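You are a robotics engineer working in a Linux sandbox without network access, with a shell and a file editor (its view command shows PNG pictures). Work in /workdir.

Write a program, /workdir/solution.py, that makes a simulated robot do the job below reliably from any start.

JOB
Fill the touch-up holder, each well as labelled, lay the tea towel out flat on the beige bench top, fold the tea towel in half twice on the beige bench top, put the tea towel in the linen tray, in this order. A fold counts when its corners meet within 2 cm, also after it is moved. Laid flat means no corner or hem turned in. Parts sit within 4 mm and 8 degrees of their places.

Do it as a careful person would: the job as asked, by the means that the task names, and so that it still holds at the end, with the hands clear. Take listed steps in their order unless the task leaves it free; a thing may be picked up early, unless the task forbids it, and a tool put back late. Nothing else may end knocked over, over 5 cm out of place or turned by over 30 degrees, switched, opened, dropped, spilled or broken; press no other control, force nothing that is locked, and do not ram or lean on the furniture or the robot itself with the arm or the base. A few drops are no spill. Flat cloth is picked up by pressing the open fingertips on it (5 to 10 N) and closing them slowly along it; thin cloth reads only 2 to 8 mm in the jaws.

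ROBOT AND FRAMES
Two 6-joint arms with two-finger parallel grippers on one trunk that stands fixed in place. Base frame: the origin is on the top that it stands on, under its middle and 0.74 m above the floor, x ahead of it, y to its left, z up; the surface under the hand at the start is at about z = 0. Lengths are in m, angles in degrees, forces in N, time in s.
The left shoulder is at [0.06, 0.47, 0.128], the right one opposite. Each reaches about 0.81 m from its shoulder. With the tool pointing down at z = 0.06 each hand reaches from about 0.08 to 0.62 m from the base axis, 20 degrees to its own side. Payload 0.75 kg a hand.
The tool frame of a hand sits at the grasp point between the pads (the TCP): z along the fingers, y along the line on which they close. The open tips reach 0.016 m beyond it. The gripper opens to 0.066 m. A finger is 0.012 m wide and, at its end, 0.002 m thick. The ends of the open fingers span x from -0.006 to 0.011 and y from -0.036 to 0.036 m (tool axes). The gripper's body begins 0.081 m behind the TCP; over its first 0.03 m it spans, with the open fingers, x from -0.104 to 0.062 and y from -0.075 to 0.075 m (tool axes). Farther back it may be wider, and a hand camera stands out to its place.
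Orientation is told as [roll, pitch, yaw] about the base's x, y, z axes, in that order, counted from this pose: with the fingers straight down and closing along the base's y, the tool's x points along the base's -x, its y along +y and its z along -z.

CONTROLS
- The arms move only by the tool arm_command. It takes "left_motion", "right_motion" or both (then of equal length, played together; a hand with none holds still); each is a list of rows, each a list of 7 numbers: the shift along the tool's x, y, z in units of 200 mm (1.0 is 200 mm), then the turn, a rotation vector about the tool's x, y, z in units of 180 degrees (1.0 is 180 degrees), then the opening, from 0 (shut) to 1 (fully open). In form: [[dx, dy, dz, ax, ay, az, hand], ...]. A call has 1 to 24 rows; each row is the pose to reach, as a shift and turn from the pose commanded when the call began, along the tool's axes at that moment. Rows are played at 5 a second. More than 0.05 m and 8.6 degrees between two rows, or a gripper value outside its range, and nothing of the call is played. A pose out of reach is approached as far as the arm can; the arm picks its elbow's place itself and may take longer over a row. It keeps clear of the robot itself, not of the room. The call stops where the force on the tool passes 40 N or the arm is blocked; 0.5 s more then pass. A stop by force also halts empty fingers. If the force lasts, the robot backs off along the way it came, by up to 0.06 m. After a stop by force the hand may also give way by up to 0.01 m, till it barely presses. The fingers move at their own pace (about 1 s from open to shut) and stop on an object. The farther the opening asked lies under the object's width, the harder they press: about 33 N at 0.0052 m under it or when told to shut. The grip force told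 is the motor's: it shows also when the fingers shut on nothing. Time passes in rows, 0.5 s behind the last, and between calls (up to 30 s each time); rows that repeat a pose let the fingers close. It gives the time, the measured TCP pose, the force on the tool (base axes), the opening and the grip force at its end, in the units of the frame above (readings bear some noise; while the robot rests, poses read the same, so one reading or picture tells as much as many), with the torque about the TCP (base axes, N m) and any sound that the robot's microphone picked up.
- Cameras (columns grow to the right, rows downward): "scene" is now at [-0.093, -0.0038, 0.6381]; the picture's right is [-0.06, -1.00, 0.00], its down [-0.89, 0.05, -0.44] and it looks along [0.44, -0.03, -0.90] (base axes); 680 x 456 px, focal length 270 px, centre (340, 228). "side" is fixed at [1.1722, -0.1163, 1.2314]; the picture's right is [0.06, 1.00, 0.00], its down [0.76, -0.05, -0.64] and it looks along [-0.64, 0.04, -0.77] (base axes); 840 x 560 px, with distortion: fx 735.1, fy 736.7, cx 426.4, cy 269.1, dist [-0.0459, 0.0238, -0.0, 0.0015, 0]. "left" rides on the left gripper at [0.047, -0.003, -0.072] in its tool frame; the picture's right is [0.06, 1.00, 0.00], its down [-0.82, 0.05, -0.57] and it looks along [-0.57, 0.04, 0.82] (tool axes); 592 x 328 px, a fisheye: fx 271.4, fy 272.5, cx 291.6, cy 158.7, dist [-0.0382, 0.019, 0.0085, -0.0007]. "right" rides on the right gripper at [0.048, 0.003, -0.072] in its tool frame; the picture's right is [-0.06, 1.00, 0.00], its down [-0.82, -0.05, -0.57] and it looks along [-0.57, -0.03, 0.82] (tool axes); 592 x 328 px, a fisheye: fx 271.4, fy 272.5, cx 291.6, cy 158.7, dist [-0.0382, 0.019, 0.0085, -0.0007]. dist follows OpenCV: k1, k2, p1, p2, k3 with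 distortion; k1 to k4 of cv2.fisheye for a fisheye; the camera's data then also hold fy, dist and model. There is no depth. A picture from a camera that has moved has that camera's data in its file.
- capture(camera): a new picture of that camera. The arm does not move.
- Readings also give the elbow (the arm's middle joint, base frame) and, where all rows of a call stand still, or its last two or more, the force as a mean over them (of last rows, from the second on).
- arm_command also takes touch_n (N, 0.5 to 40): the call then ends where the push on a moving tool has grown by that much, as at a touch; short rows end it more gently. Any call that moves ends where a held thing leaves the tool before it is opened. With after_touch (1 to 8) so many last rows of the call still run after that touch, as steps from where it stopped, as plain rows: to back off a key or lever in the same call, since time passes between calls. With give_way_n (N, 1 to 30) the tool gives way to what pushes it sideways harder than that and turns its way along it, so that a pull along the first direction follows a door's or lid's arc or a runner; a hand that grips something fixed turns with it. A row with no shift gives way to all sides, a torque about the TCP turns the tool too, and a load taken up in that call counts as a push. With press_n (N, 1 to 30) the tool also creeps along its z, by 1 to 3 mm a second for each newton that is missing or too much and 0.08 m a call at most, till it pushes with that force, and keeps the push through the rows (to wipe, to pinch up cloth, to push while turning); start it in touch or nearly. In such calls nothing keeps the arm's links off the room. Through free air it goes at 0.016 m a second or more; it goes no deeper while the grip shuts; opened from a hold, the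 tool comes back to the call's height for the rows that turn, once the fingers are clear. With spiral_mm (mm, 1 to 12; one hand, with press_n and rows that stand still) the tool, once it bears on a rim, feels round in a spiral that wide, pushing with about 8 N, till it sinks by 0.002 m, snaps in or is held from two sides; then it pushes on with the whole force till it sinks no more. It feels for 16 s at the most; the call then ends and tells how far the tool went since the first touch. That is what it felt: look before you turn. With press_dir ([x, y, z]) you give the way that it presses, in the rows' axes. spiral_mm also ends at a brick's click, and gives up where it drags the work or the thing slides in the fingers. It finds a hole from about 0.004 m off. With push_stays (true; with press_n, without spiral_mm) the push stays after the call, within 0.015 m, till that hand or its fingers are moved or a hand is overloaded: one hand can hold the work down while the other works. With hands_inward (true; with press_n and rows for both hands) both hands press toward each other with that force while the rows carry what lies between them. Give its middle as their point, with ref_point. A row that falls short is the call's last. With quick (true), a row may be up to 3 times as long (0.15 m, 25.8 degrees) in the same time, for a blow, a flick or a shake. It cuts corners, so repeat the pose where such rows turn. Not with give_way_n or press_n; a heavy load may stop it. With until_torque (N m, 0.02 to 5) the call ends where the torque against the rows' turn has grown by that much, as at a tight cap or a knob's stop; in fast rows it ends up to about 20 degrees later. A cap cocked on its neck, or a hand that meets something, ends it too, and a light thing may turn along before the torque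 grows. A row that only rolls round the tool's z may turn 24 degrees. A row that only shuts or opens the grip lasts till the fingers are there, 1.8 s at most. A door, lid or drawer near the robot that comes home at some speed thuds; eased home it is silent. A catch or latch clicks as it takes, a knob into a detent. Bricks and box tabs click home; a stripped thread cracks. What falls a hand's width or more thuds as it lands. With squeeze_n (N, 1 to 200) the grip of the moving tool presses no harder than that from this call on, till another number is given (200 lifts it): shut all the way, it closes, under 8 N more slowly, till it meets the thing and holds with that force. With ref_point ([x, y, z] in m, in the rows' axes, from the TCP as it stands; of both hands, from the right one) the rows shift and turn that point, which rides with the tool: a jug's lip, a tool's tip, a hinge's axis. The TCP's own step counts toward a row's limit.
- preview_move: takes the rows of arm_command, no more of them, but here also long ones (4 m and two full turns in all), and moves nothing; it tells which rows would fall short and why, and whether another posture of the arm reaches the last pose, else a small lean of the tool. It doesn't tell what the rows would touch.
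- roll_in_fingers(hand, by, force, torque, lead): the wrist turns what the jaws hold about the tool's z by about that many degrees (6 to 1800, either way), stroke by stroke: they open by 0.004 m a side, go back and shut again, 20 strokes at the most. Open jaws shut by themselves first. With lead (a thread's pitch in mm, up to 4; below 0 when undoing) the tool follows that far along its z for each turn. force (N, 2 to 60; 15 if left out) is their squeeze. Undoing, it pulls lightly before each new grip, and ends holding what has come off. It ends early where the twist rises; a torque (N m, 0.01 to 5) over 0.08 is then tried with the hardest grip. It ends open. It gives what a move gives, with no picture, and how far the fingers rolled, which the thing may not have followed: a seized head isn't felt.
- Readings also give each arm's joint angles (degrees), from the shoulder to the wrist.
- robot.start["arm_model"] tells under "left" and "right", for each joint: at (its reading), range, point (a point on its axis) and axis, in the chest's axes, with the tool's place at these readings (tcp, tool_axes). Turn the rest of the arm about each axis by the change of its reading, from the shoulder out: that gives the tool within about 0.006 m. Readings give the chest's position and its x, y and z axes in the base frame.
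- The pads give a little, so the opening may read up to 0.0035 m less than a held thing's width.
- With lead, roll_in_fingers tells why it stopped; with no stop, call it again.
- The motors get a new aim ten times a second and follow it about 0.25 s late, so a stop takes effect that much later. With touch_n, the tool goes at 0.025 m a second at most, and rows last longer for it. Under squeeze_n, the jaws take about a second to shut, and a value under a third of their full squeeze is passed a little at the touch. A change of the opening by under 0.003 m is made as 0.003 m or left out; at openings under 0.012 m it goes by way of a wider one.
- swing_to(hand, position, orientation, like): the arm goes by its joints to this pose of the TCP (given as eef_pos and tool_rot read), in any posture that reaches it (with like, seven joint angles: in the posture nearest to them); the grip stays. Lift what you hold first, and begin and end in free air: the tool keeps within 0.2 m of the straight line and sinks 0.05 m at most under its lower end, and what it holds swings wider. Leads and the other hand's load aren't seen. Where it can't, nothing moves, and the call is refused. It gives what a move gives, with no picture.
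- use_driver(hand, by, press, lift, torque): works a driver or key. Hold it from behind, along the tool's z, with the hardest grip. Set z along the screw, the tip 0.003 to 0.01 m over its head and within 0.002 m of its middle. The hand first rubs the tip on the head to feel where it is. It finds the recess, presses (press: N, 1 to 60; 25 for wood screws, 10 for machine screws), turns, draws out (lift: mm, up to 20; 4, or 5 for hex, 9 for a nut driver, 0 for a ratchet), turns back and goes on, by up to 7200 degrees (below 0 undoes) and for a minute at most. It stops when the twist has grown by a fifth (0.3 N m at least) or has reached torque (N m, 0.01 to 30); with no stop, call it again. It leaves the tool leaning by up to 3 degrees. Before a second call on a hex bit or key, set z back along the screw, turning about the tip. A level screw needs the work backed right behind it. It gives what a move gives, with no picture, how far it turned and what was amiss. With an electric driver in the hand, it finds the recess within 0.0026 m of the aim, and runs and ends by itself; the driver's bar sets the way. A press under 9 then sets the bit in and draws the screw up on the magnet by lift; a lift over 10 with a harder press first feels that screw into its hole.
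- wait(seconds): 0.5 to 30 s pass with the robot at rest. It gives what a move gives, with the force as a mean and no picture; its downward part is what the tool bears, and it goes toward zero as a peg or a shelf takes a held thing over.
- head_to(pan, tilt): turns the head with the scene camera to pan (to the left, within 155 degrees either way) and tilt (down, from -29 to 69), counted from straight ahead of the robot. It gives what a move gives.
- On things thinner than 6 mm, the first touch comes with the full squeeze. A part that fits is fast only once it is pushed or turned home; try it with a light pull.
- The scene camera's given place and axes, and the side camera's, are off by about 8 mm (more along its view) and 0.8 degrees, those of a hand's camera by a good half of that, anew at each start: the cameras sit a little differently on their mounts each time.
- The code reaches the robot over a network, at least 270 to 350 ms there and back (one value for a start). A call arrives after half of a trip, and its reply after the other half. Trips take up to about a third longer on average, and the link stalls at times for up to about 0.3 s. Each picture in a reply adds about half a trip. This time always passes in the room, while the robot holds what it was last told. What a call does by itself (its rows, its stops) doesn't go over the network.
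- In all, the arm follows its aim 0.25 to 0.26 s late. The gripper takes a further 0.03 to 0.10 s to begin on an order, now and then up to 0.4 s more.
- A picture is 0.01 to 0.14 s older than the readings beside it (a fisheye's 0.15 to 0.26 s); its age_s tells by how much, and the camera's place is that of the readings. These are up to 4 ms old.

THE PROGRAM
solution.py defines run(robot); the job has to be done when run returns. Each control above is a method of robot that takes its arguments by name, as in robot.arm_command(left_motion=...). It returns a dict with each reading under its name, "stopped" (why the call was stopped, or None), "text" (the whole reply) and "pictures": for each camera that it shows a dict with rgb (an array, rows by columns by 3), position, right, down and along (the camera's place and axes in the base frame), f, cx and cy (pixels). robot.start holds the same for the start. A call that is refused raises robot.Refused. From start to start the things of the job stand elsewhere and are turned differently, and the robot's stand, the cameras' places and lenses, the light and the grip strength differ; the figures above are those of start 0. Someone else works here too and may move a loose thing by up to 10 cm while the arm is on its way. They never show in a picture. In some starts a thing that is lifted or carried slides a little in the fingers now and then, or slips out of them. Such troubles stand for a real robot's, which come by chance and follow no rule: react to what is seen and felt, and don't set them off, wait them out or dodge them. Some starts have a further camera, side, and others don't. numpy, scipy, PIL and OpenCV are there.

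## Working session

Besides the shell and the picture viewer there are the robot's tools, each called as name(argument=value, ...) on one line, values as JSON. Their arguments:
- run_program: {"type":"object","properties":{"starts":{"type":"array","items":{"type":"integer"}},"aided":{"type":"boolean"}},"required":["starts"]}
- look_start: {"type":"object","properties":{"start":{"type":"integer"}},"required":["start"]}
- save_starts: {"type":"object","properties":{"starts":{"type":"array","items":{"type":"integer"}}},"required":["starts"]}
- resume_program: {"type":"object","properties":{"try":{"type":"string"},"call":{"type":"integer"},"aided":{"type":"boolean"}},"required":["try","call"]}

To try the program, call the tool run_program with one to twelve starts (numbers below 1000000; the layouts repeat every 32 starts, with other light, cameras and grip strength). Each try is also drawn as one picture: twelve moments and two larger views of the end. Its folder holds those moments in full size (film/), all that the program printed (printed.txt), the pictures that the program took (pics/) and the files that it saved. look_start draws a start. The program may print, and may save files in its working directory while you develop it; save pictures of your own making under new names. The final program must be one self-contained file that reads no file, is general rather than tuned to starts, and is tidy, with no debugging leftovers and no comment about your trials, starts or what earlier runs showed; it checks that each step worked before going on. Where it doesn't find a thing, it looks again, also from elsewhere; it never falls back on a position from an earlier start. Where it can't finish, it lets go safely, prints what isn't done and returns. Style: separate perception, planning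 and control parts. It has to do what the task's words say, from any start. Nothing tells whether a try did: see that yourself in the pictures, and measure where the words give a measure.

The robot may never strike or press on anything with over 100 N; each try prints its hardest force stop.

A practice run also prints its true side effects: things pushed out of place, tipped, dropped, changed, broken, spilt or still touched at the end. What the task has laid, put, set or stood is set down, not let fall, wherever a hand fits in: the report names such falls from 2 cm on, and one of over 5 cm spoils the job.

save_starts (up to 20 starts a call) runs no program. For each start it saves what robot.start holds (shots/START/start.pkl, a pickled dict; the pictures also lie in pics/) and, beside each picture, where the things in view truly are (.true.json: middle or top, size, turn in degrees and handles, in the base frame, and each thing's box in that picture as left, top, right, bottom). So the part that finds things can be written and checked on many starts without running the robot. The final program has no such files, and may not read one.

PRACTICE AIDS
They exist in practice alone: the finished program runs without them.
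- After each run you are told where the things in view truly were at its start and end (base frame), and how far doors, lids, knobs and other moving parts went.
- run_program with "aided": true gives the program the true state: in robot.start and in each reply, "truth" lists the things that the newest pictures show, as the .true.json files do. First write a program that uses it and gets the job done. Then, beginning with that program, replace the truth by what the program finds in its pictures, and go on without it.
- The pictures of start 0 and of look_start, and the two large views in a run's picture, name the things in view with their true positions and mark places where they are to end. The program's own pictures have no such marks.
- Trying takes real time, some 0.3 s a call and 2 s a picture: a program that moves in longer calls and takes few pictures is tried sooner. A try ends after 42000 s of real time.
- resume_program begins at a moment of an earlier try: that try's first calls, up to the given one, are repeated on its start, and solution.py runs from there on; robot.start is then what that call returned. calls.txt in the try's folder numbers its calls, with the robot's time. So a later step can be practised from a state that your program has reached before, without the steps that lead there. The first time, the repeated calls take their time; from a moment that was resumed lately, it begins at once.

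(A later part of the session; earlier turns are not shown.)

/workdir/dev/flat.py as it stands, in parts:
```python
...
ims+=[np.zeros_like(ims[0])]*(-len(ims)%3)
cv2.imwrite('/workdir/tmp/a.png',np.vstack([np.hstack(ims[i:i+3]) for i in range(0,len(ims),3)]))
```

```bash
cd /workdir && cat src/52_towel.py
```

```text
# ======================================================================================
# The job: keeping the towel and the tray in sight
# ======================================================================================

STRIP_SIZE, STRIP_TOLERANCE = np.array([[0.436, 0.147], [0.010, 0.009]])
PACKET_SIZE, PACKET_TOLERANCE = np.array([[0.217, 0.153], [0.009, 0.012]])
SPREAD_IN_TRAY = np.array([0.013, 0.005])
TIP_DISTANCE = 0.2
LEFTWARD, FORWARD = np.array([0.0, 1.0]), np.array([1.0, 0.0])
def corners(): return np.array(DEV.get('truth', {}).get('tea towel', {}).get('own_corners', np.zeros((4, 3))))  # dev
def tell(name):  # dev
    if 'truth' not in DEV or 'tea towel' not in DEV['truth']: return log(name)  # dev
    c = corners(); D = length(c[:, None] - c) * 1000; t = DEV['truth']['tea towel']  # dev
    log(name, 'TRUE', (c * 1000).round().astype(int).tolist(), '01 %.0f 32 %.0f 03 %.0f 12 %.0f 02 %.0f 13 %.0f' % (D[0, 1], D[3, 2], D[0, 3], D[1, 2], D[0, 2], D[1, 3]), 'open', t['lies_open'], 'top', t['top_z'])  # dev
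def off(p): c = corners(); i = length(c[:, :2] - p[:2]).argmin(); return 'corner %d off %s z %.0f' % (i, ((p[:2] - c[i, :2]) * 1000).round(), c[i, 2] * 1000)  # dev
def side_shot(rig, name):  # dev
    if 'truth' not in DEV or DEV.get('noside'): return  # dev
    try: show(name + '_side', rig.capture('side').rgb[60:500, 130:680])  # dev
    except Trouble: DEV['noside'] = True; rig.capture('scene')  # dev
    tell(name)  # dev


class Watch:
    """Takes the pictures in which the towel and the tray are found."""

    BENCH = Chart((0.0, -0.72), (0.66, 0.52), 0.002)

    def __init__(self, rig, stock, hands):
        self.rig, self.stock, self.hands = rig, stock, hands
        self.tray_error = np.zeros(3)

    def without_holder(self, view):
        block(view, holder_parts(self.stock.holder), margin=4)
        self.stock.hide_seated(view)
        return view

    def survey(self):
        """The towel from the head camera, after noting where the holder and the tray now are."""
        for pan in (0.0, -12.0, 12.0):
            if pan:
                self.rig.call("head_to", pan=pan, tilt=HEAD_TILT_DEGREES)
            view = self.rig.overview(bare_bench=False)
            self.stock.survey(view)
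            self.note_tray(view)
            cloth = Cloth(self.without_holder(view), self.BENCH)
            dump('survey', dict(view=view_state(view), colour=view.colour.astype(np.float16), truth=corners()))  # dev
            if self.hands.room and cloth.area > 0.01:
                return cloth
        raise Trouble("the towel or the tray was not found")

    def note_tray(self, view):
        tray = find_tray(view, self.stock.bench)
        if tray is not None:
            self.set_tray(moved(tray, -self.tray_error))

    def set_tray(self, tray):
        self.hands.room = Room(self.stock.arms, self.stock.holder, tray, self.stock.bench[0])

    def measure_tray(self, arm):
        """Finds the tray with a hand's camera, which is more exact than the head's."""
        rough = self.hands.room.tray
        view = self.view_from(arm, at(rough.p, TRAY_HEIGHT), heading(rough.R[:, 1]), 0.36)
        tray = find_tray(view, self.stock.bench, rough.p[:2], 0.03)
        if tray is not None:
            log('  tray by hand', ((tray.p - rough.p) * 1000).round(), 'true', DEV.get('truth', {}).get('tray', {}).get('top'), tray.p)  # dev
            self.tray_error = self.tray_error + rough.p - tray.p
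            self.set_tray(tray)

    def view_from(self, arm, point, yaw, distance):
        """A picture of a point from above, with the hand at a yaw or half a turn from it."""
        pose = plan_look(arm.kinematics, self.hands.room, point, yaw, distance)
        if pose is None:
            raise Trouble(f"the {arm.side} hand cannot get a view")
        self.hands.go_to(arm, pose, FULL_GAP)
        return self.view_here(arm)

    def view_here(self, arm):
        return self.without_holder(self.rig.look(arm, bare_bench=False))

    def tip_closely(self, arm, tip, yaw):
        """A tip of the towel as a hand's camera shows it."""
        view = self.view_from(arm, at(tip.p, 0.0), yaw, TIP_DISTANCE)
        cloth = Cloth(view, Chart.around(tip.p, 0.1, 0.001))
        seen = cloth.tip_near(tip.p, -tip.inward, 0.035) or cloth.tip_near(tip.p, -tip.inward, 0.06)
        show('tip_' + arm.side, draw_cloth(cloth, [seen] if seen else [], marks=[tip.p] + list(corners())))  # dev
        if seen is None or seen.angle > 2.9:
            raise Trouble("the towel's corner is not where it was")
        log('  tip', arm.side, seen.p, 'angle %.0f' % np.degrees(seen.angle), off(seen.p), 'head', off(tip.p))  # dev
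        return seen

    def drape_from(self, arm, top, height, aside, pause):
        self.hands.go_to(arm, plan_level_look(arm.kinematics, self.hands.room, at(top, height), aside), FULL_GAP)
        if pause:
            self.rig.call("wait", seconds=pause)
        drape = Drape(self.without_holder(self.rig.glance(arm, bare_bench=False)), top)
        if not len(drape.rays):
            raise Trouble("the hanging towel does not show")
        return drape

    def dangle(self, arm, top):
        """The lowest corner of the towel under a point once it has stopped swinging, seen from its height; or None."""
        def plausible(dangle):
            return length((dangle.tip - top)[:2]) < 0.13 and 0.15 < top[2] - dangle.tip[2] < 0.54

        height, drapes, found = 0.22, [], []
        for count, aside in enumerate((-0.06, 0.06, -0.04, 0.02, -0.09, 0.09)):
            drape = self.drape_from(arm, top, height, aside, pause=0 if count else 4)
            log('   drape eye', drape.eye, 'height %.3f true %.3f' % (drape.height(), corners()[:, 2].min()))  # dev
            if -0.016 < drape.height() - drape.eye[2] < 0.036:
                found += filter(plausible, (lowest_corner(other, drape) for other in drapes
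                                            if length((other.eye - drape.eye)[:2]) > 0.055))
                drapes.append(drape)
            best = min(found, key=lambda dangle: dangle.doubt, default=None)
            if best and best.doubt < 0.004 + 0.004 * count:
                log('  LOWEST', best.tip, 'doubt %.0f' % (best.doubt * 1000), 'slant', ((best.middle - best.tip) * 1000).round(), 'true', (min(corners() - best.tip, key=length) * 1000).round(), 'heights', corners()[:, 2])  # dev
                return best
            height = np.clip(height + min(each.height() for each in [drape] + drapes) - drape.eye[2] - 0.01, 0.17, 0.54)
        return None

    def corners_of(self, slab):
        """The corners of the open towel, in the slab's order, as the hand on that side sees them; blunt if missing."""
        tips = {}
        for arm, end in zip(self.rig.arms, (1, -1)):
            inward = -end * slab.along
            view = self.view_from(arm, at(slab.place(end, 0) + 0.05 * inward, 0.0), heading(inward), 0.25)
            for side in (1, -1):
                place = slab.place(end, side)
                cloth = Cloth(view, Chart.around(place, 0.1, 0.001))
                diagonal = unit(inward - side * left_of(slab.along))
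                tips[end, side] = cloth.corner_near(place, diagonal) or Tip(place, diagonal, np.pi)
                tip = tips[end, side]  # dev
                show('corner%d%d' % (end, side), draw_cloth(cloth, [tip], marks=corners())); log('  corner', end, side, off(tip.p), 'angle %.0f' % np.degrees(tip.angle))  # dev
        return [tips[shares] for shares in CORNER_SHARES]

    def from_above(self, arm, slab, distance, z):
        """A folded piece in one picture of a hand's camera."""
        view = self.view_from(arm, at(slab.centre, z), heading(left_of(slab.along)), distance)
        dump('above', dict(view=view_state(view), colour=view.colour.astype(np.float16), z=z, slab=tuple(slab), truth=corners()))  # dev
        return Cloth(view, Chart.around(slab.centre, slab.size[0] / 2 + 0.05, 0.001), z)

    def line_at(self, arm, place, inward):
        """Where the plaid's white line nearest to a place meets the hem under a hovering hand, if it shows."""
        cloth = Cloth(self.view_here(arm), Chart.around(place, 0.08, 0.0005))
        found = cloth.line_at_hem(place, inward)
        show('line_' + arm.side, draw_cloth(cloth, marks=[place] + ([] if found is None else [found])))  # dev
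        log('  line', arm.side, None if found is None else (np.array([(found - place) @ left_of(inward), (found - place) @ inward]) * 1000).round(1))  # dev
        if cloth.distance_to(np.array([place + 0.02 * inward]))[0] > 0.005:
            raise Trouble("the towel is not where it was")
        return found if found is not None and length(found - place) < 0.02 else place

    def beside_line(self, arm, inward):
        """How far left of the nearest white line the middle of two pressing fingertips is, looking inward; or None."""
        tip = arm.tip
        cloth = Cloth(self.view_here(arm), Chart.around(tip[:2], 0.07, 0.0005), tip[2])
        found = cloth.white_line(tip[:2], inward, (-0.01, 0.04))
        show('astride_' + arm.side, draw_cloth(cloth, marks=[tip] + ([found[0], found[0] + 0.04 * found[1]] if found else []))); dump('astride', dict(view=view_state(DEV['view']), colour=DEV['view'].colour.astype(np.float16), tip=tip, inward=inward, truth=corners()))  # dev
        return found and (tip[:2] - found[0]) @ left_of(found[1])

    def halves_differ(self, arm, inward):
        """By how much the towel reaches farther to one side of a pinch in a short hem than to the other."""
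        cloth = Cloth(self.view_here(arm), Chart.around(arm.tip[:2], 0.18, 0.0015))
        reaches = [cloth.reach(arm.tip[:2], side * left_of(inward), inward) for side in (1, -1)]
        show('halves_' + arm.side, draw_cloth(cloth, marks=[arm.tip, *corners()])); log('  HALVES', arm.side, reaches); dump('halves', dict(view=view_state(DEV['view']), colour=DEV['view'].colour.astype(np.float16), tip=arm.tip, inward=inward, truth=corners()))  # dev
        return 0.0 if None in reaches else abs(reaches[0] - reaches[1])


# ======================================================================================
# The job: laying the towel flat
# ======================================================================================

SPREAD_AREA = 0.105
Pinch = namedtuple("Pinch", "inset gap press")


class Spreading:
    """Opens the crumpled towel and lays it out by a long hem."""

    EAR_PINCHES = [Pinch(0.030, 0.050, 7), Pinch(0.036, 0.058, 8), Pinch(0.042, 0.064, 9)]
    CORNER_PINCHES = [Pinch(0.035, 0.050, 6), Pinch(0.039, 0.058, 7.5), Pinch(0.044, 0.064, 9)]

    def __init__(self, rig, hands, watch):
        self.rig, self.hands, self.watch = rig, hands, watch
        self.openings = self.lays = 0
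        self.took_far = False
        self.tucked = set()

    def advance(self, cloth, hems):
        """Lays the towel out anew by the best of these hems while that still helps, or else opens it up.

        A pleat stays in the hem that was held, so the other hem is preferred.
        """
        repeat = 0.015 if cloth.area > 0.11 else 0.1
        hems = sorted(filter(self.can_take, hems), key=lambda hem: hem.fault + repeat * (hem.far == self.took_far))
        log('  hems', [(round(h.fault, 3), 1 if h.far else -1, off(h.left.p), off(h.right.p)) for h in hems])  # dev
        if hems and self.lays < (9 if cloth.area > 0.115 else 6 if cloth.area > 0.095 else 3):
            self.lays += 1
            self.lay_out(hems[0])
        else:
            arm, tip = self.first_tip(cloth)
            self.take(arm, tip, exactly=False)
            self.open_up(arm)

    def mend(self, cloth, hems, tips):
        """Goes on with a towel that is nearly flat, given its near and then its far corners.

        Only the bench's edge opens a near corner that stays tucked in while it hangs, so the towel is then turned.
        """
        tucked = {index for index, tip in enumerate(tips[:2]) if tip.angle > TUCKED_CORNER}
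        stuck, self.tucked = self.took_far and tucked & self.tucked, tucked
        exact = [hem_between(left, right, cloth.points.mean(axis=0), -1.0) for left, right in (tips[:2], tips[:1:-1])
                 if max(left.angle, right.angle) < np.pi]
        if stuck: log('TROUBLE tucked')  # dev
        self.advance(cloth, [] if stuck else hems + exact)

    def lay_out(self, hem):
        """Takes a long hem by its corners, lifts it till the towel hangs free, and lays that down the same side up."""
        print(f"Laying the towel out by its {'far' if hem.far else 'near'} hem.")
        hands, self.took_far = self.hands, hem.far
        for arm, tip in zip(self.rig.arms, (hem.left, hem.right)):
            self.take(arm, tip, exactly=True)
        hands.carry_pair(plan_hem_lift(hands.room, hands.both(), hem.far), speed=0.15, rest=2)
        hands.pull_taut(0.005, 0.42, ease=0.005)
        side_shot(self.rig, 'hem')  # dev
        if hem.far:
            self.lay_down(plan_lay_away(hands.room, hands.both()))
        else:
            self.draw_onto_bench(np.array([0.2, hands.room.lane]))
        log('RELEASE', 42)  # dev
        away = FORWARD if hem.far else -FORWARD
        hands.spill_corners({arm: plan_release(hands.room, Hand(arm.kinematics, arm.pose), unit(away + side * LEFTWARD))
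                             for arm, side in zip(self.rig.arms, (1, -1))})

    def draw_onto_bench(self, end):
        hands = self.hands
        hands.carry_pair(plan_overhang(hands.room, hands.both()), speed=0.15, rest=3)
        self.lay_down(plan_draw(hands.room, hands.both(), end))

    def lay_down(self, routes):
        self.hands.lay(dict(zip(self.rig.arms, routes)))
        side_shot(self.rig, 'laid')  # dev

    # Taking hold

    def pinch_pose(self, arm, tip, pinch, exactly):
        """Exactly: closing along the corner's middle line, which leaves it flat; else across the tip."""
        across, slack = (tip.inward, 30) if exactly else (left_of(tip.inward), 90)
        spot = at(tip.p + pinch.inset * tip.inward, 0.0)
        return plan_pinch(arm.kinematics, self.hands.room, spot, across, pinch.gap, slack,
                          self.hands.hand(self.rig.other(arm)))

    def can_take(self, hem):
        return all(self.pinch_pose(arm, tip, self.CORNER_PINCHES[0], True)
                   for arm, tip in zip(self.rig.arms, (hem.left, hem.right)))

    def take(self, arm, tip, exactly):
        """Pinches the towel at a tip, deeper and harder at each try."""
        hands = self.hands
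        for pinch in self.CORNER_PINCHES if exactly else self.EAR_PINCHES:
            pose = self.pinch_pose(arm, tip, pinch, exactly)
            if pose and plan_look(arm.kinematics, hands.room, at(tip.p, 0.0), yaw_of(pose.R), TIP_DISTANCE):
                tip = self.watch.tip_closely(arm, tip, yaw_of(pose.R))
                pose = self.pinch_pose(arm, tip, pinch, exactly)
            if pose is None:
                raise Trouble("the towel's corner is out of reach")
< truncated lines 267-326 >
...', (min(corners() - taker.pose.p, key=length) @ taker.pose.R * 1000).round(), 'holder', (length(corners() - holder.tip) * 1000).round())  # dev
                return length(holder.tip - taker.pose.p)
            log('  MISSED')  # dev
            hands.carry({holder: [tool_at(tip_of(holder.aim), holder.aim.R @ about_z(0.8))]}, speed=0.2)
        raise Trouble("the hanging towel's corner could not be taken")

    def drop_end(self, arm):
        """One of the two raised hands lets go and makes way."""
        self.rig.grip([arm], FULL_GAP, rows=4)
        self.rig.move(arm, moved(arm.aim, at(-0.08 * arm.kinematics.mirror * LEFTWARD, 0.02)), speed=0.1)


# ======================================================================================
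# The job: folding the towel and putting it in the tray
# ======================================================================================

class Folding:
    """Folds by lifting the fold's line, so that the two halves hang together, and laying them down."""

    def __init__(self, rig, hands, watch):
        self.rig, self.hands, self.watch = rig, hands, watch
        self.rumpled = False
        self.rejections = 0

    def plan(self, fold, *ends):
        return plan_fold([arm.kinematics for arm in self.rig.arms], self.hands.room, fold, np.array(ends))

    def press_astride(self, fold, arm, goal, inward, offset):
        """Presses the open fingers down at a pose, and anew till their middle is by an offset left of the white line.

        Each touch drags the line along a little, which the next one allows for.
        """
        aside, pose, lines = at(left_of(inward), 0.0), goal, []
        for allowed in fold.tolerance * np.array([1.0, 1.0, 1.2, 1.6, np.inf]):
            self.hands.touch(arm, pose)
            self.hands.level(arm, fold.press)
            beside, astray = self.watch.beside_line(arm, inward), arm.tip - tip_of(goal)
            miss = astray @ aside if beside is None else beside - offset
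            log('  ASTRIDE', arm.side, beside and round(beside * 1000, 1), 'want %.1f' % (offset * 1000), 'by joints', (astray @ np.column_stack([aside, at(inward, 0)]) * 1000).round(1))  # dev
            if abs(miss) < allowed:
                return
            lines.append(astray @ aside - miss)
            drag = np.clip(lines[-1] - lines[-2:][0], -0.003, 0.003)
            pose = moved(pose, (0.8 * drag - miss) * aside - 0.5 * (astray[:2] @ inward) * at(inward, 0.0))
            self.hands.rise([arm], HOVER)

    def pinch_line(self, fold, plan):
        """Pinches both ends of a fold's line together, so that the halves slide up to it squarely."""
        hands, arms, inwards = self.hands, self.rig.arms, unit(plan.ends[::-1] - plan.ends)
        for arm, pose in zip(arms, plan.pinches):
            hands.go_to(arm, moved(pose, HOVER * UP), fold.gap)
        line = [self.watch.line_at(*each) for each in zip(arms, plan.ends, inwards)]
        off_line = (plan.ends - line).mean(axis=0) @ left_of(inwards[0])
        offsets = (np.sign(off_line) * np.minimum(abs(off_line), fold.off_line) + fold.drift) * [1, -1]
        log('  CENTRE beside line %.1f' % ((plan.ends - line).mean(axis=0) @ left_of(inwards[0]) * 1000), 'gap', fold.gap)  # dev
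        for arm, pose, end, inward, offset in zip(arms, plan.pinches, plan.ends, inwards, offsets):
            place = self.watch.line_at(arm, end, inward) + offset * left_of(inward)
            self.press_astride(fold, arm, moved(pose, at(place - end, 0.0)), inward, offset)
        hands.gather(arms, fold.press, fold.gathered, fold.lead)
        if fold.gathered:
            hands.shut_on_ridge(arms)
            for arm in arms: show('p_shut_' + arm.side, self.rig.capture(arm.side).rgb)  # dev
        side_shot(self.rig, 'pinched'); log('  SHUT', [arm.gap for arm in arms], 'dist', (length(corners() - arms[0].tip) * 1000).round())  # dev
        missed = any(arm.gap < least_gap for arm, least_gap in zip(arms, fold.least_gaps))
        if missed or (fold is FIRST_FOLD and max(map(self.watch.halves_differ, arms, inwards)) > 0.018):
            self.rig.grip(arms, fold.gap, rows=12, press_n=fold.press)
            hands.rise(arms, 0.05)
            self.rumpled = True
            raise Trouble("the fold's line was not pinched evenly and through all layers")
        pinched = {arm: arm.pose for arm in arms}
        hands.rise(arms, HOVER)
        return pinched

    def fold(self, fold, plan):
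        def routes(frames):
            return {arm: [compose(frame, hold) for frame in frames] for arm, hold in holds.items()}

        hands, arms = self.hands, self.rig.arms
        pinched = self.pinch_line(fold, plan)
        middle = np.mean([tip_of(pose)[:2] for pose in pinched.values()], axis=0)
        holds = {arm: relative(Pose(at(middle, plan.base.p[2]), plan.base.R), pinched[arm]) for arm in arms}
        hands.carry(routes(plan.lift), 0.1, rest=3)
        hands.pull_taut(0.003, length(plan.ends[0] - plan.ends[1]) + 0.01)
        side_shot(self.rig, 'fold_hang'); log('   tips', [a.tip for a in arms], 'from left tip', (length(corners() - arms[0].tip) * 1000).round())  # dev
        holds = {arm: relative(plan.lift[-1], arm.aim) for arm in arms}
        hands.carry(routes(plan.overhang), 0.1, rest=3)
        side_shot(self.rig, 'fold_out'); log('   tips', [a.tip for a in arms])  # dev
        hands.lay(routes(plan.lay))
        side_shot(self.rig, 'fold_down')  # dev
        for arm in arms:
            hands.slip_off(arm, 0.03 * at(unit((arm.tip - self.rig.other(arm).tip)[:2]), 0.0))

    def turn_strip(self, slab):
        """Slides the once-folded towel to where the second fold is made, and draws it to its full length."""
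        now, goal = slab.facing(LEFTWARD - FORWARD).pose(), place_for_second_fold(self.hands.room)
        contacts = {self.rig.left: np.array([0.15, -0.02]), self.rig.right: np.array([-0.16, -0.03])}
        stretch = (0.05 + max(STRIP_SIZE[0] - slab.size[0], 0.0)) / 0.31
        self.hands.slide({arm: plan_slide(arm.kinematics, now, goal, contact, stretch)
                          for arm, contact in contacts.items()}, 2)
        self.rumpled = False

    def judge(self, slab, size, tolerance):
        """The slab if it has this size, or else None; each rejection allows more for the camera's own error."""
        if (np.abs(slab.size - size) < tolerance + 0.002 * self.rejections).all():
            return slab
        log('REJECT')  # dev
        print(f"The layers do not lie on each other: the piece measures {slab.size[0]:.3f} by {slab.size[1]:.3f} m.")
        self.rejections += 1
        return None

    def inspect_strip(self, rough):
        """The once-folded towel's outline if its halves lie on each other, or else None."""
        cloth = self.watch.from_above(self.rig.left, rough, 0.28, 0.005)
        if cloth.area < 0.02:
            return None
        slab = cloth.slab().facing(FORWARD)
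        show('strip', draw_cloth(cloth, slab=slab, marks=corners())); tell('strip'); log('  size', (slab.size * 1000).round(), 'shortfall %.0f' % (slab.shortfall * 1000), 'turn %.1f' % np.degrees(wrap(heading(slab.along), np.pi)), slab.centre)  # dev
        return self.judge(slab, STRIP_SIZE, STRIP_TOLERANCE)

    def inspect_packet(self, rough, in_tray):
        """The twice-folded towel's outline if its layers lie on each other, or else None."""
        cloth = self.watch.from_above(self.rig.right, rough, 0.30, in_tray * TRAY_FLOOR + 0.008)
        if cloth.area < 0.01:
            return None
        slab = cloth.slab().facing(FORWARD)
        show('packet', draw_cloth(cloth, slab=slab, marks=corners())); tell('packet'); log('  size', (slab.size * 1000).round(), 'shortfall %.0f' % (slab.shortfall * 1000), 'turn %.1f' % np.degrees(heading(slab.along)), slab.centre)  # dev
        return self.judge(slab, PACKET_SIZE + in_tray * SPREAD_IN_TRAY, PACKET_TOLERANCE + in_tray * 0.004)

    def put_in_tray(self, slab):
        """Scoops the packet up by its fold and lays it in the tray, or first slides it to where that can be done."""
        hands, arm = self.hands, self.rig.right
        outward = -slab.along
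        scoop = plan_scoop(arm.kinematics, hands.room, slab.place(-1, 0) + 0.005 * left_of(slab.along), outward)
        if scoop is None:
            goal = flat_pose((0.27 + PACKET_SIZE[0] / 2, hands.room.lane - 0.06), heading(slab.along))
            hands.slide({arm: plan_slide(arm.kinematics, slab.pose(), goal, np.zeros(2))}, 3)
            return
        self.watch.measure_tray(arm)
        hands.scoop(arm, scoop)
        log('  scooped', arm.gap)  # dev
        if arm.gap < 0.003:
            hands.slip_off(arm)
            raise Trouble("the folded towel was not taken by all its layers")
        hold = hands.hand(arm)._replace(pose=arm.pose)
        hands.carry({arm: in_steps([arm.aim] + plan_carry(hold, hands.room.tray, outward)[0])}, 0.1, rest=3)
        side_shot(self.rig, 'carry')  # dev
        self.watch.note_tray(self.rig.overview(bare_bench=False))
        _, beyond, lay = plan_carry(hold, hands.room.tray, outward)
        hands.carry({arm: in_steps([arm.aim, beyond])}, 0.12, rest=4)
        hands.lay({arm: lay})
        side_shot(self.rig, 'in_tray')  # dev
        hands.slip_off(arm)


# ======================================================================================
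# The job as a whole
# ======================================================================================

TOWEL_STEPS = ["laying the towel flat and folding it", "folding the towel again", "putting the towel in the tray"]


class TowelJob:
    """Looks how far the towel has got, takes the next step, and starts over if the folds are spoilt."""

    STEPS = 45

    def __init__(self, rig, stock):
        self.rig, self.hands = rig, ClothHands(rig)
        self.watch = Watch(rig, stock, self.hands)
        self.spreading = Spreading(rig, self.hands, self.watch)
        self.folding = Folding(rig, self.hands, self.watch)
        self.folds = self.second_tries = 0

    def run(self):
        holder = None
        for _ in range(self.STEPS):
            if DEV['t'] > DEV.get('cap', 1e9) + 300 * self.folds: raise Trouble('cap')  # dev
            try:
                with reckoning():
                    if holder:
                        self.folds = 0
                        self.spreading.open_up(holder)
                    self.hands.clear_away()
                    if self.step(self.watch.survey()):
                        return self.hands.clear_away()
                holder = None
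            except Trouble as trouble:
                log('TROUBLE', trouble); side_shot(self.rig, 'trouble')  # dev
                print(f"Taking the towel anew, as {trouble}.")
                holder = trouble.arm if isinstance(trouble, Dangling) else None
                if not holder:
                    self.let_go()
        raise Trouble("no tries are left")

    def undone(self):
        return TOWEL_STEPS[self.folds:]

    def let_go(self):
        with contextlib.suppress(Trouble), reckoning():
            self.hands.give_up_hold()

    def withdraw(self):
        """Lets go of the towel and takes the hands to the sides."""
        self.let_go()
        with contextlib.suppress(Trouble), reckoning():
            self.hands.clear_away()

    def step(self, cloth):
        """Takes one step; true if the job is found done."""
        slab = cloth.slab()
        show('survey', draw_cloth(cloth, cloth.tips(), slab)); tell('STEP folds %d' % self.folds); log('  head size', (slab.size * 1000).round(), 'shortfall %.0f' % (slab.shortfall * 1000), 'area %.3f' % cloth.area, slab.centre, 'lane %.3f' % self.hands.room.lane)  # dev
        if (np.abs(slab.size - [TOWEL_SIZE, STRIP_SIZE, PACKET_SIZE][self.folds]) > 0.035).any():
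            self.folds = 0
            self.spreading.advance(cloth, long_hems(cloth))
        elif self.folds == 0:
            self.fold_if_flat(cloth, slab)
        elif self.folds == 1:
            self.fold_again(slab)
        else:
            return self.stow(slab)
        return False

    def fold_if_flat(self, cloth, rough):
        hems = long_hems(cloth)
        plain_fault = rough.shortfall > 0.045 and len({hem.far for hem in hems}) == 2
        if plain_fault or abs(rough.along[1]) < 0.9 or (hems and cloth.area < 0.09):
            return self.spreading.advance(cloth, hems)
        near_left, near_right, far_right, far_left = tips = self.watch.corners_of(rough.facing(LEFTWARD))
        tell('inspect')  # dev
        ends = (near_left.p + far_left.p) / 2, (near_right.p + far_right.p) / 2
        plan = self.folding.plan(FIRST_FOLD, *ends) if lies_flat(tips) else None
        if plan is None:
            self.hands.park(*self.rig.arms)
            self.spreading.mend(cloth, hems, tips)
        else:
            print("The towel lies flat; folding it.")
            self.folding.fold(FIRST_FOLD, plan)
            self.folds, self.second_tries = 1, 0

    def fold_again(self, rough):
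        if self.second_tries == 3:
            self.folds = 0
            return
        if abs(rough.along[0]) < 0.97 or self.folding.rumpled:
            return self.folding.turn_strip(rough)
        self.second_tries += 1
        slab = self.folding.inspect_strip(rough)
        plan = slab and self.folding.plan(SECOND_FOLD, slab.place(0, 1), slab.place(0, -1))
        if slab is None:
            self.folds = 0
        elif plan is None:
            self.folding.turn_strip(slab)
        else:
            print("The first fold is even; folding again.")
            self.folding.fold(SECOND_FOLD, plan)
            self.folds = 2

    def stow(self, rough):
        in_tray = self.hands.room.in_tray(rough.centre)
        slab = self.folding.inspect_packet(rough, in_tray)
        if slab is None or (in_tray and not self.hands.room.in_tray(slab.corners()).all()):
            self.folds = 0
        elif in_tray:
            return True
        else:
            print("The second fold is even; taking the towel to the tray.")
            self.folding.put_in_tray(slab)
        return False


def run(robot):
    rig, stage = Rig(robot), None
    try:
        with reckoning():
            stage = Filling(rig, *set_up(rig))
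            dump('cal', dict(arms=[(a.kinematics.joint_errors, tuple(a.mount)) for a in rig.arms], head_mount=tuple(rig.head_mount), holder=tuple(stage.stock.holder), bench=stage.stock.bench))  # dev
            stage.run()
            log('FILLED')  # dev
            stage = TowelJob(rig, stage.stock)
            stage.run()
        log('DONE'); side_shot(rig, 'end')  # dev
        print("Done: the holder is filled, and the towel lies folded twice in the tray.")
    except Trouble as trouble:
        if stage:
            stage.withdraw()
        undone = stage.undone() if stage else ["filling the holder"] + TOWEL_STEPS
        print(f"Stopped, as {trouble}. Not done: {', '.join(undone)}.")
```

```bash
cd /workdir && cat > dev/mont.py <<'EOF'
import sys, cv2, numpy as np
ims=[]
for a in sys.argv[1:]:
    s,n=a.split(':')
    im=cv2.imread(f'runs/102_start{s}/pics/{n}.png')
    im=cv2.resize(im,(680,456)) if im.shape[:2]!=(456,680) else im
    cv2.putText(im,a,(8,22),cv2.FONT_HERSHEY_SIMPLEX,0.7,(0,0,255),2)
    ims.append(im)
while len(ims)%3: ims.append(np.zeros_like(ims[0]))
cv2.imwrite('tmp/a.png',np.vstack([np.hstack(ims[i:i+3]) for i in range(0,len(ims),3)]))
EOF
ls runs/102_start103/pics | grep -E '^(5[5-9]|6[0-3])[0-9]_.*png' | tr '\n' ' '; python3 dev/mont.py 103:616_scene 100:298_scene 100:492_scene 102:331_scene 109:581_scene 103:1026_scene
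```

```text
585_scene.png 587_right.png 589_right.png 598_scene.png 616_scene.png 618_right.png 628_left.png 630_left.png 632_left.png 
```

View /workdir/tmp/a.png

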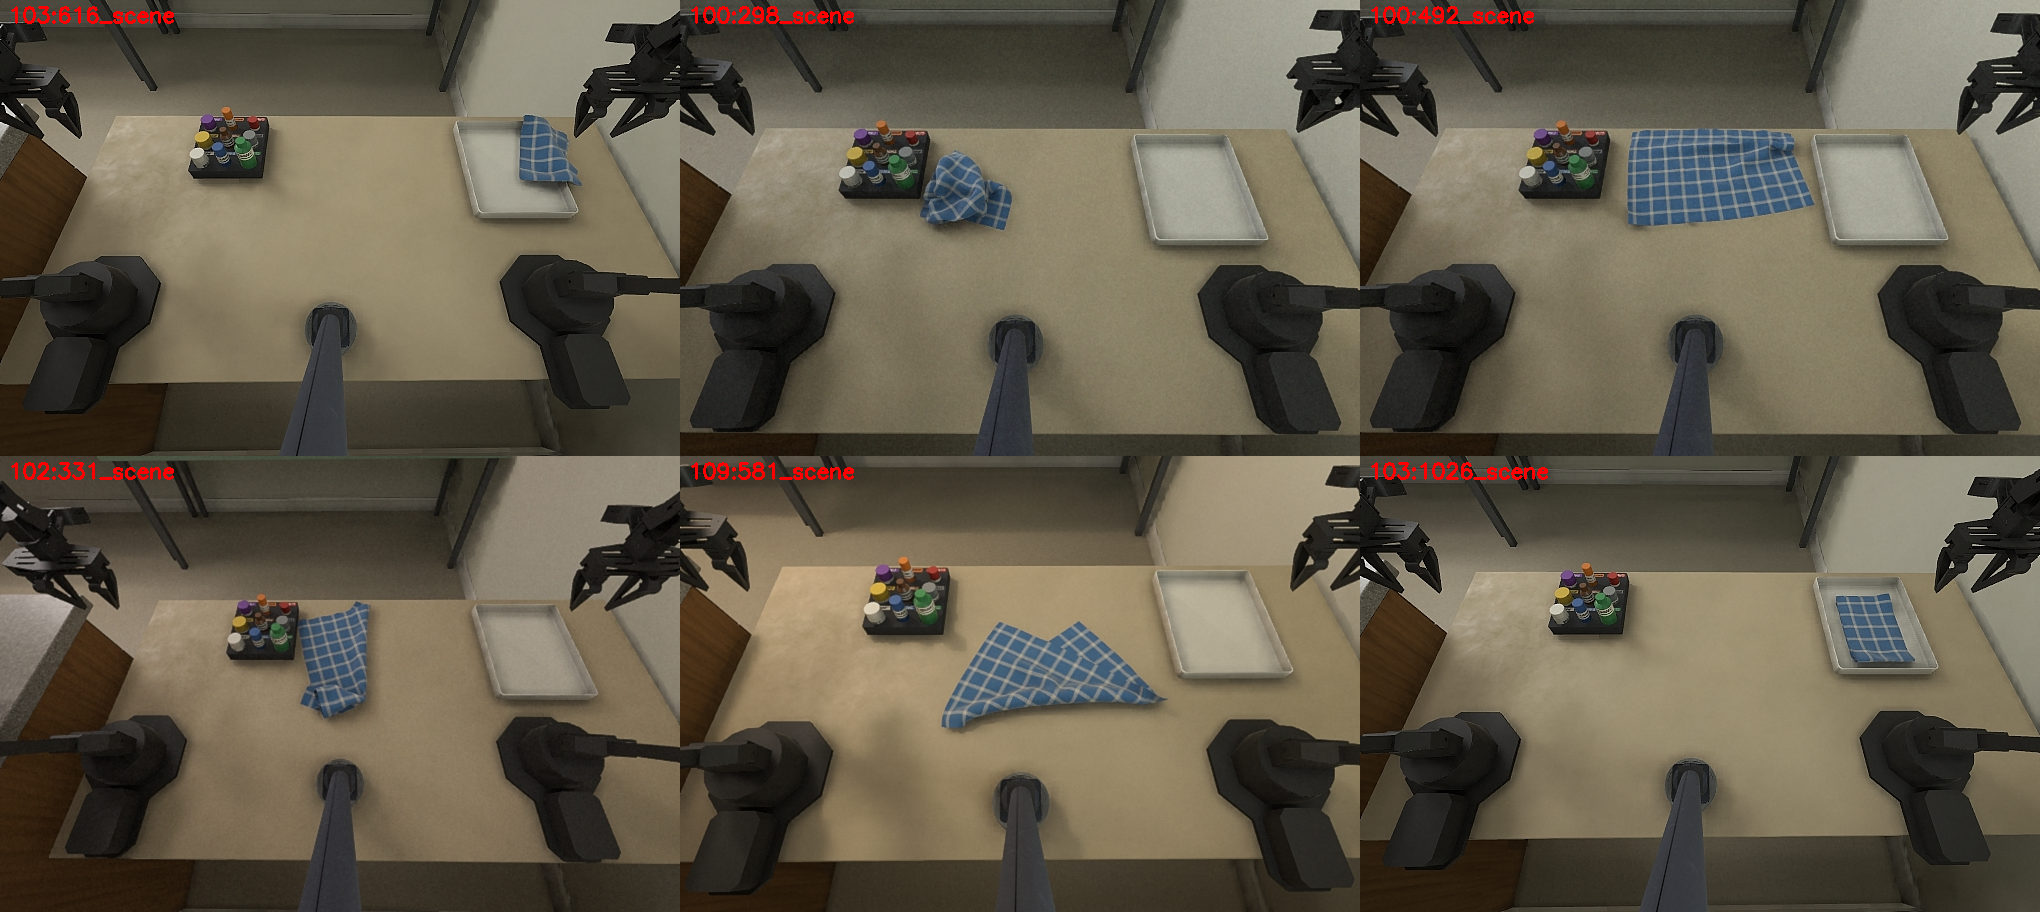

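```bash
cd /workdir && python3 dev/mont.py 103:585_scene 103:598_scene 103:616_scene 104:053_scene 104:261_scene 104:265_scene
```

```text
(no output)
```

View /workdir/tmp/a.png

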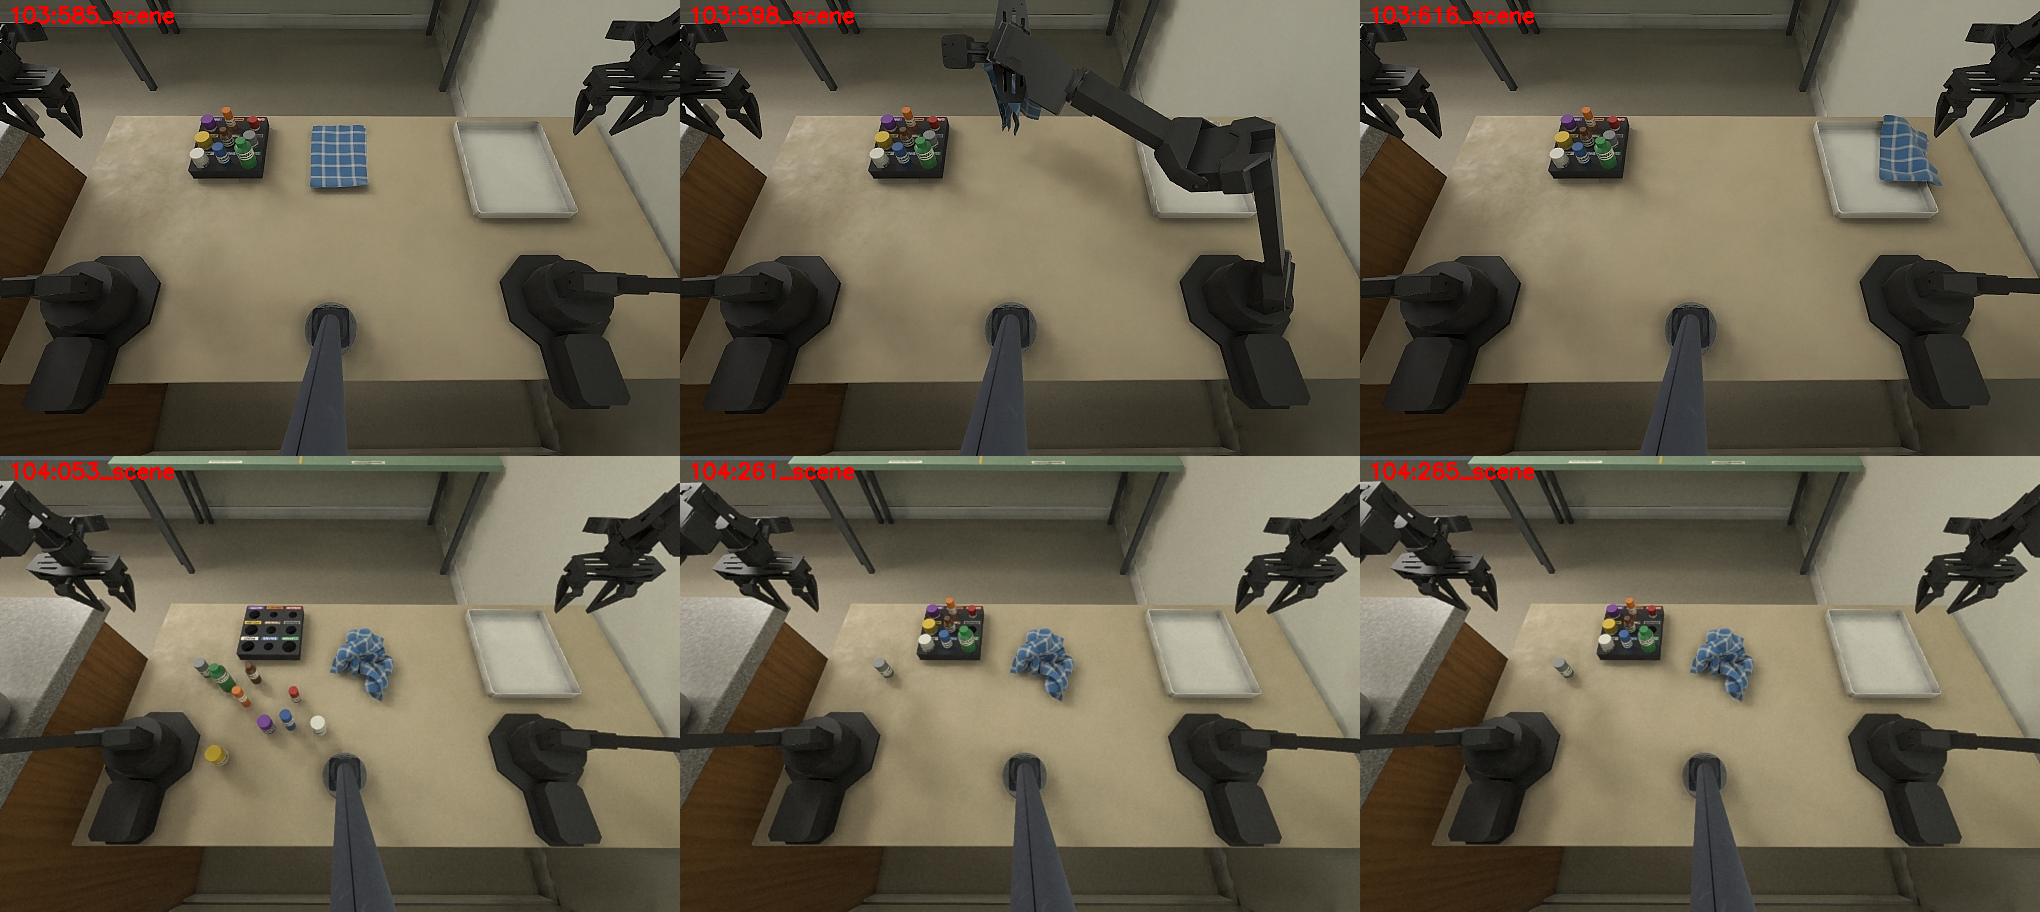

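```bash
cd /workdir && grep -n "def find_tray" -B40 -A75 src/*.py | cut -d- -f3- | head -220
```

```text
    ahead = unit(np.cross(UP, base) * (np.cross(UP, base) @ toward))
    axes = np.column_stack([unit(base), ahead, unit(UP - unit(base) * unit(base)[2])])
    fans = first.fan(axes), second.fan(axes)
    lowest, doubted = sorted(rises.min() for rises, _ in fans)
    tip = point_at(lowest)
    distance = np.clip((tip - first.eye) @ ahead, 0.12, 0.32)
    middle = point_at(lowest + 0.023 / distance)
    slant = (middle - tip)[:2]
    return Dangle(tip, tip + at(unit(slant) * min(length(slant), 0.025), 0.023), (doubted - lowest) * distance)


def tray_parts(tray):
    sides = np.array([-1, 1])
    return [placed(tray, box(TRAY_HALF[0] * sides, TRAY_HALF[1] * sides, (0.0, TRAY_HEIGHT)))]


def search_tray(view, bench, centre, reach, yaws, cell):
    """The tray's pose within reach of a place, by its pale inside and its bright rim, and how well they show."""
    stamp = Chart.around((0, 0), 0.21, cell)
    chart = Chart.around(centre, reach + 0.21, cell)
    colours, seen = chart.draw(view, view.colour, TRAY_HEIGHT)
    blue, _ = blue_tint(colours)
    light = np.log(colours.sum(axis=-1) + 30)
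    over_bench = view.on_level(view.project(at(chart.places, TRAY_HEIGHT)), 0.0)[..., 0] < bench[0] - 0.01
    seen = ndimage.binary_erosion(seen, iterations=3) & (blue < 0.0)
    pale = np.clip((blue + 0.105) / 0.02, -1, 1) * (seen & over_bench)
    bright = np.clip((light - ndimage.gaussian_filter(light, 0.004 / cell)) / 0.04, -1, 1) * seen
    best = (-np.inf, None)
    for yaw in yaws:
        out = (np.abs(stamp.places @ about_z(yaw)[:2, :2]) - TRAY_HALF).max(axis=-1)
        zones = [(pale, (out < -0.004) & (out > -0.04), 0.25), (pale, (out > 0.004) & (out < 0.035), -0.25),
                 (bright, np.abs(out) <= max(cell / 2, 0.001), 0.5)]
        score = sum(weight * cv2.matchTemplate(feature.astype(np.float32), (zone / zone.sum()).astype(np.float32),
                                               cv2.TM_CCORR) for feature, zone, weight in zones)
        index = np.unravel_index(score.argmax(), score.shape)
        if score[index] > best[0]:
            best = (score[index], flat_pose(chart.low + cell * np.array(index) - stamp.low, yaw))
    return best[1], best[0]



    """The tray's pose, with its long side about along x, or None."""
    rough, _ = search_tray(view, bench, centre, reach, np.radians(np.arange(-24, 25, 4)), 0.004)
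    yaws = heading(rough.R[:, 0]) + np.radians(np.arange(-3, 3.1, 1))
    tray, score = search_tray(view, bench, rough.p, 0.016, yaws, 0.002)
    log('  tray', tray.p, '%.1f %.2f' % (np.degrees(heading(tray.R[:, 0])), score))  # dev
    return tray if score > 0.25 else None
def draw_cloth(cloth, tips=(), slab=None, marks=(), size=360):  # dev
    im = np.clip(cloth.colours, 0, 255).astype(np.uint8).copy(); im[cloth.mask ^ ndimage.binary_erosion(cloth.mask)] = (255, 0, 0)  # dev
    P = lambda p: tuple(int(round(x)) for x in ((np.asarray(p)[:2] - cloth.chart.low) / cloth.chart.cell)[::-1])  # dev
    for t in tips: cv2.line(im, P(t.p), P(t.p + 0.03 * t.inward), (0, 255, 0), 1)  # dev
    if slab is not None: cv2.polylines(im, [np.array([P(c) for c in slab.corners()])], True, (255, 255, 0), 1)  # dev
    for m in marks: cv2.circle(im, P(m), 3, (255, 0, 255), 1)  # dev
    return im[::-1, ::-1]  # dev
```

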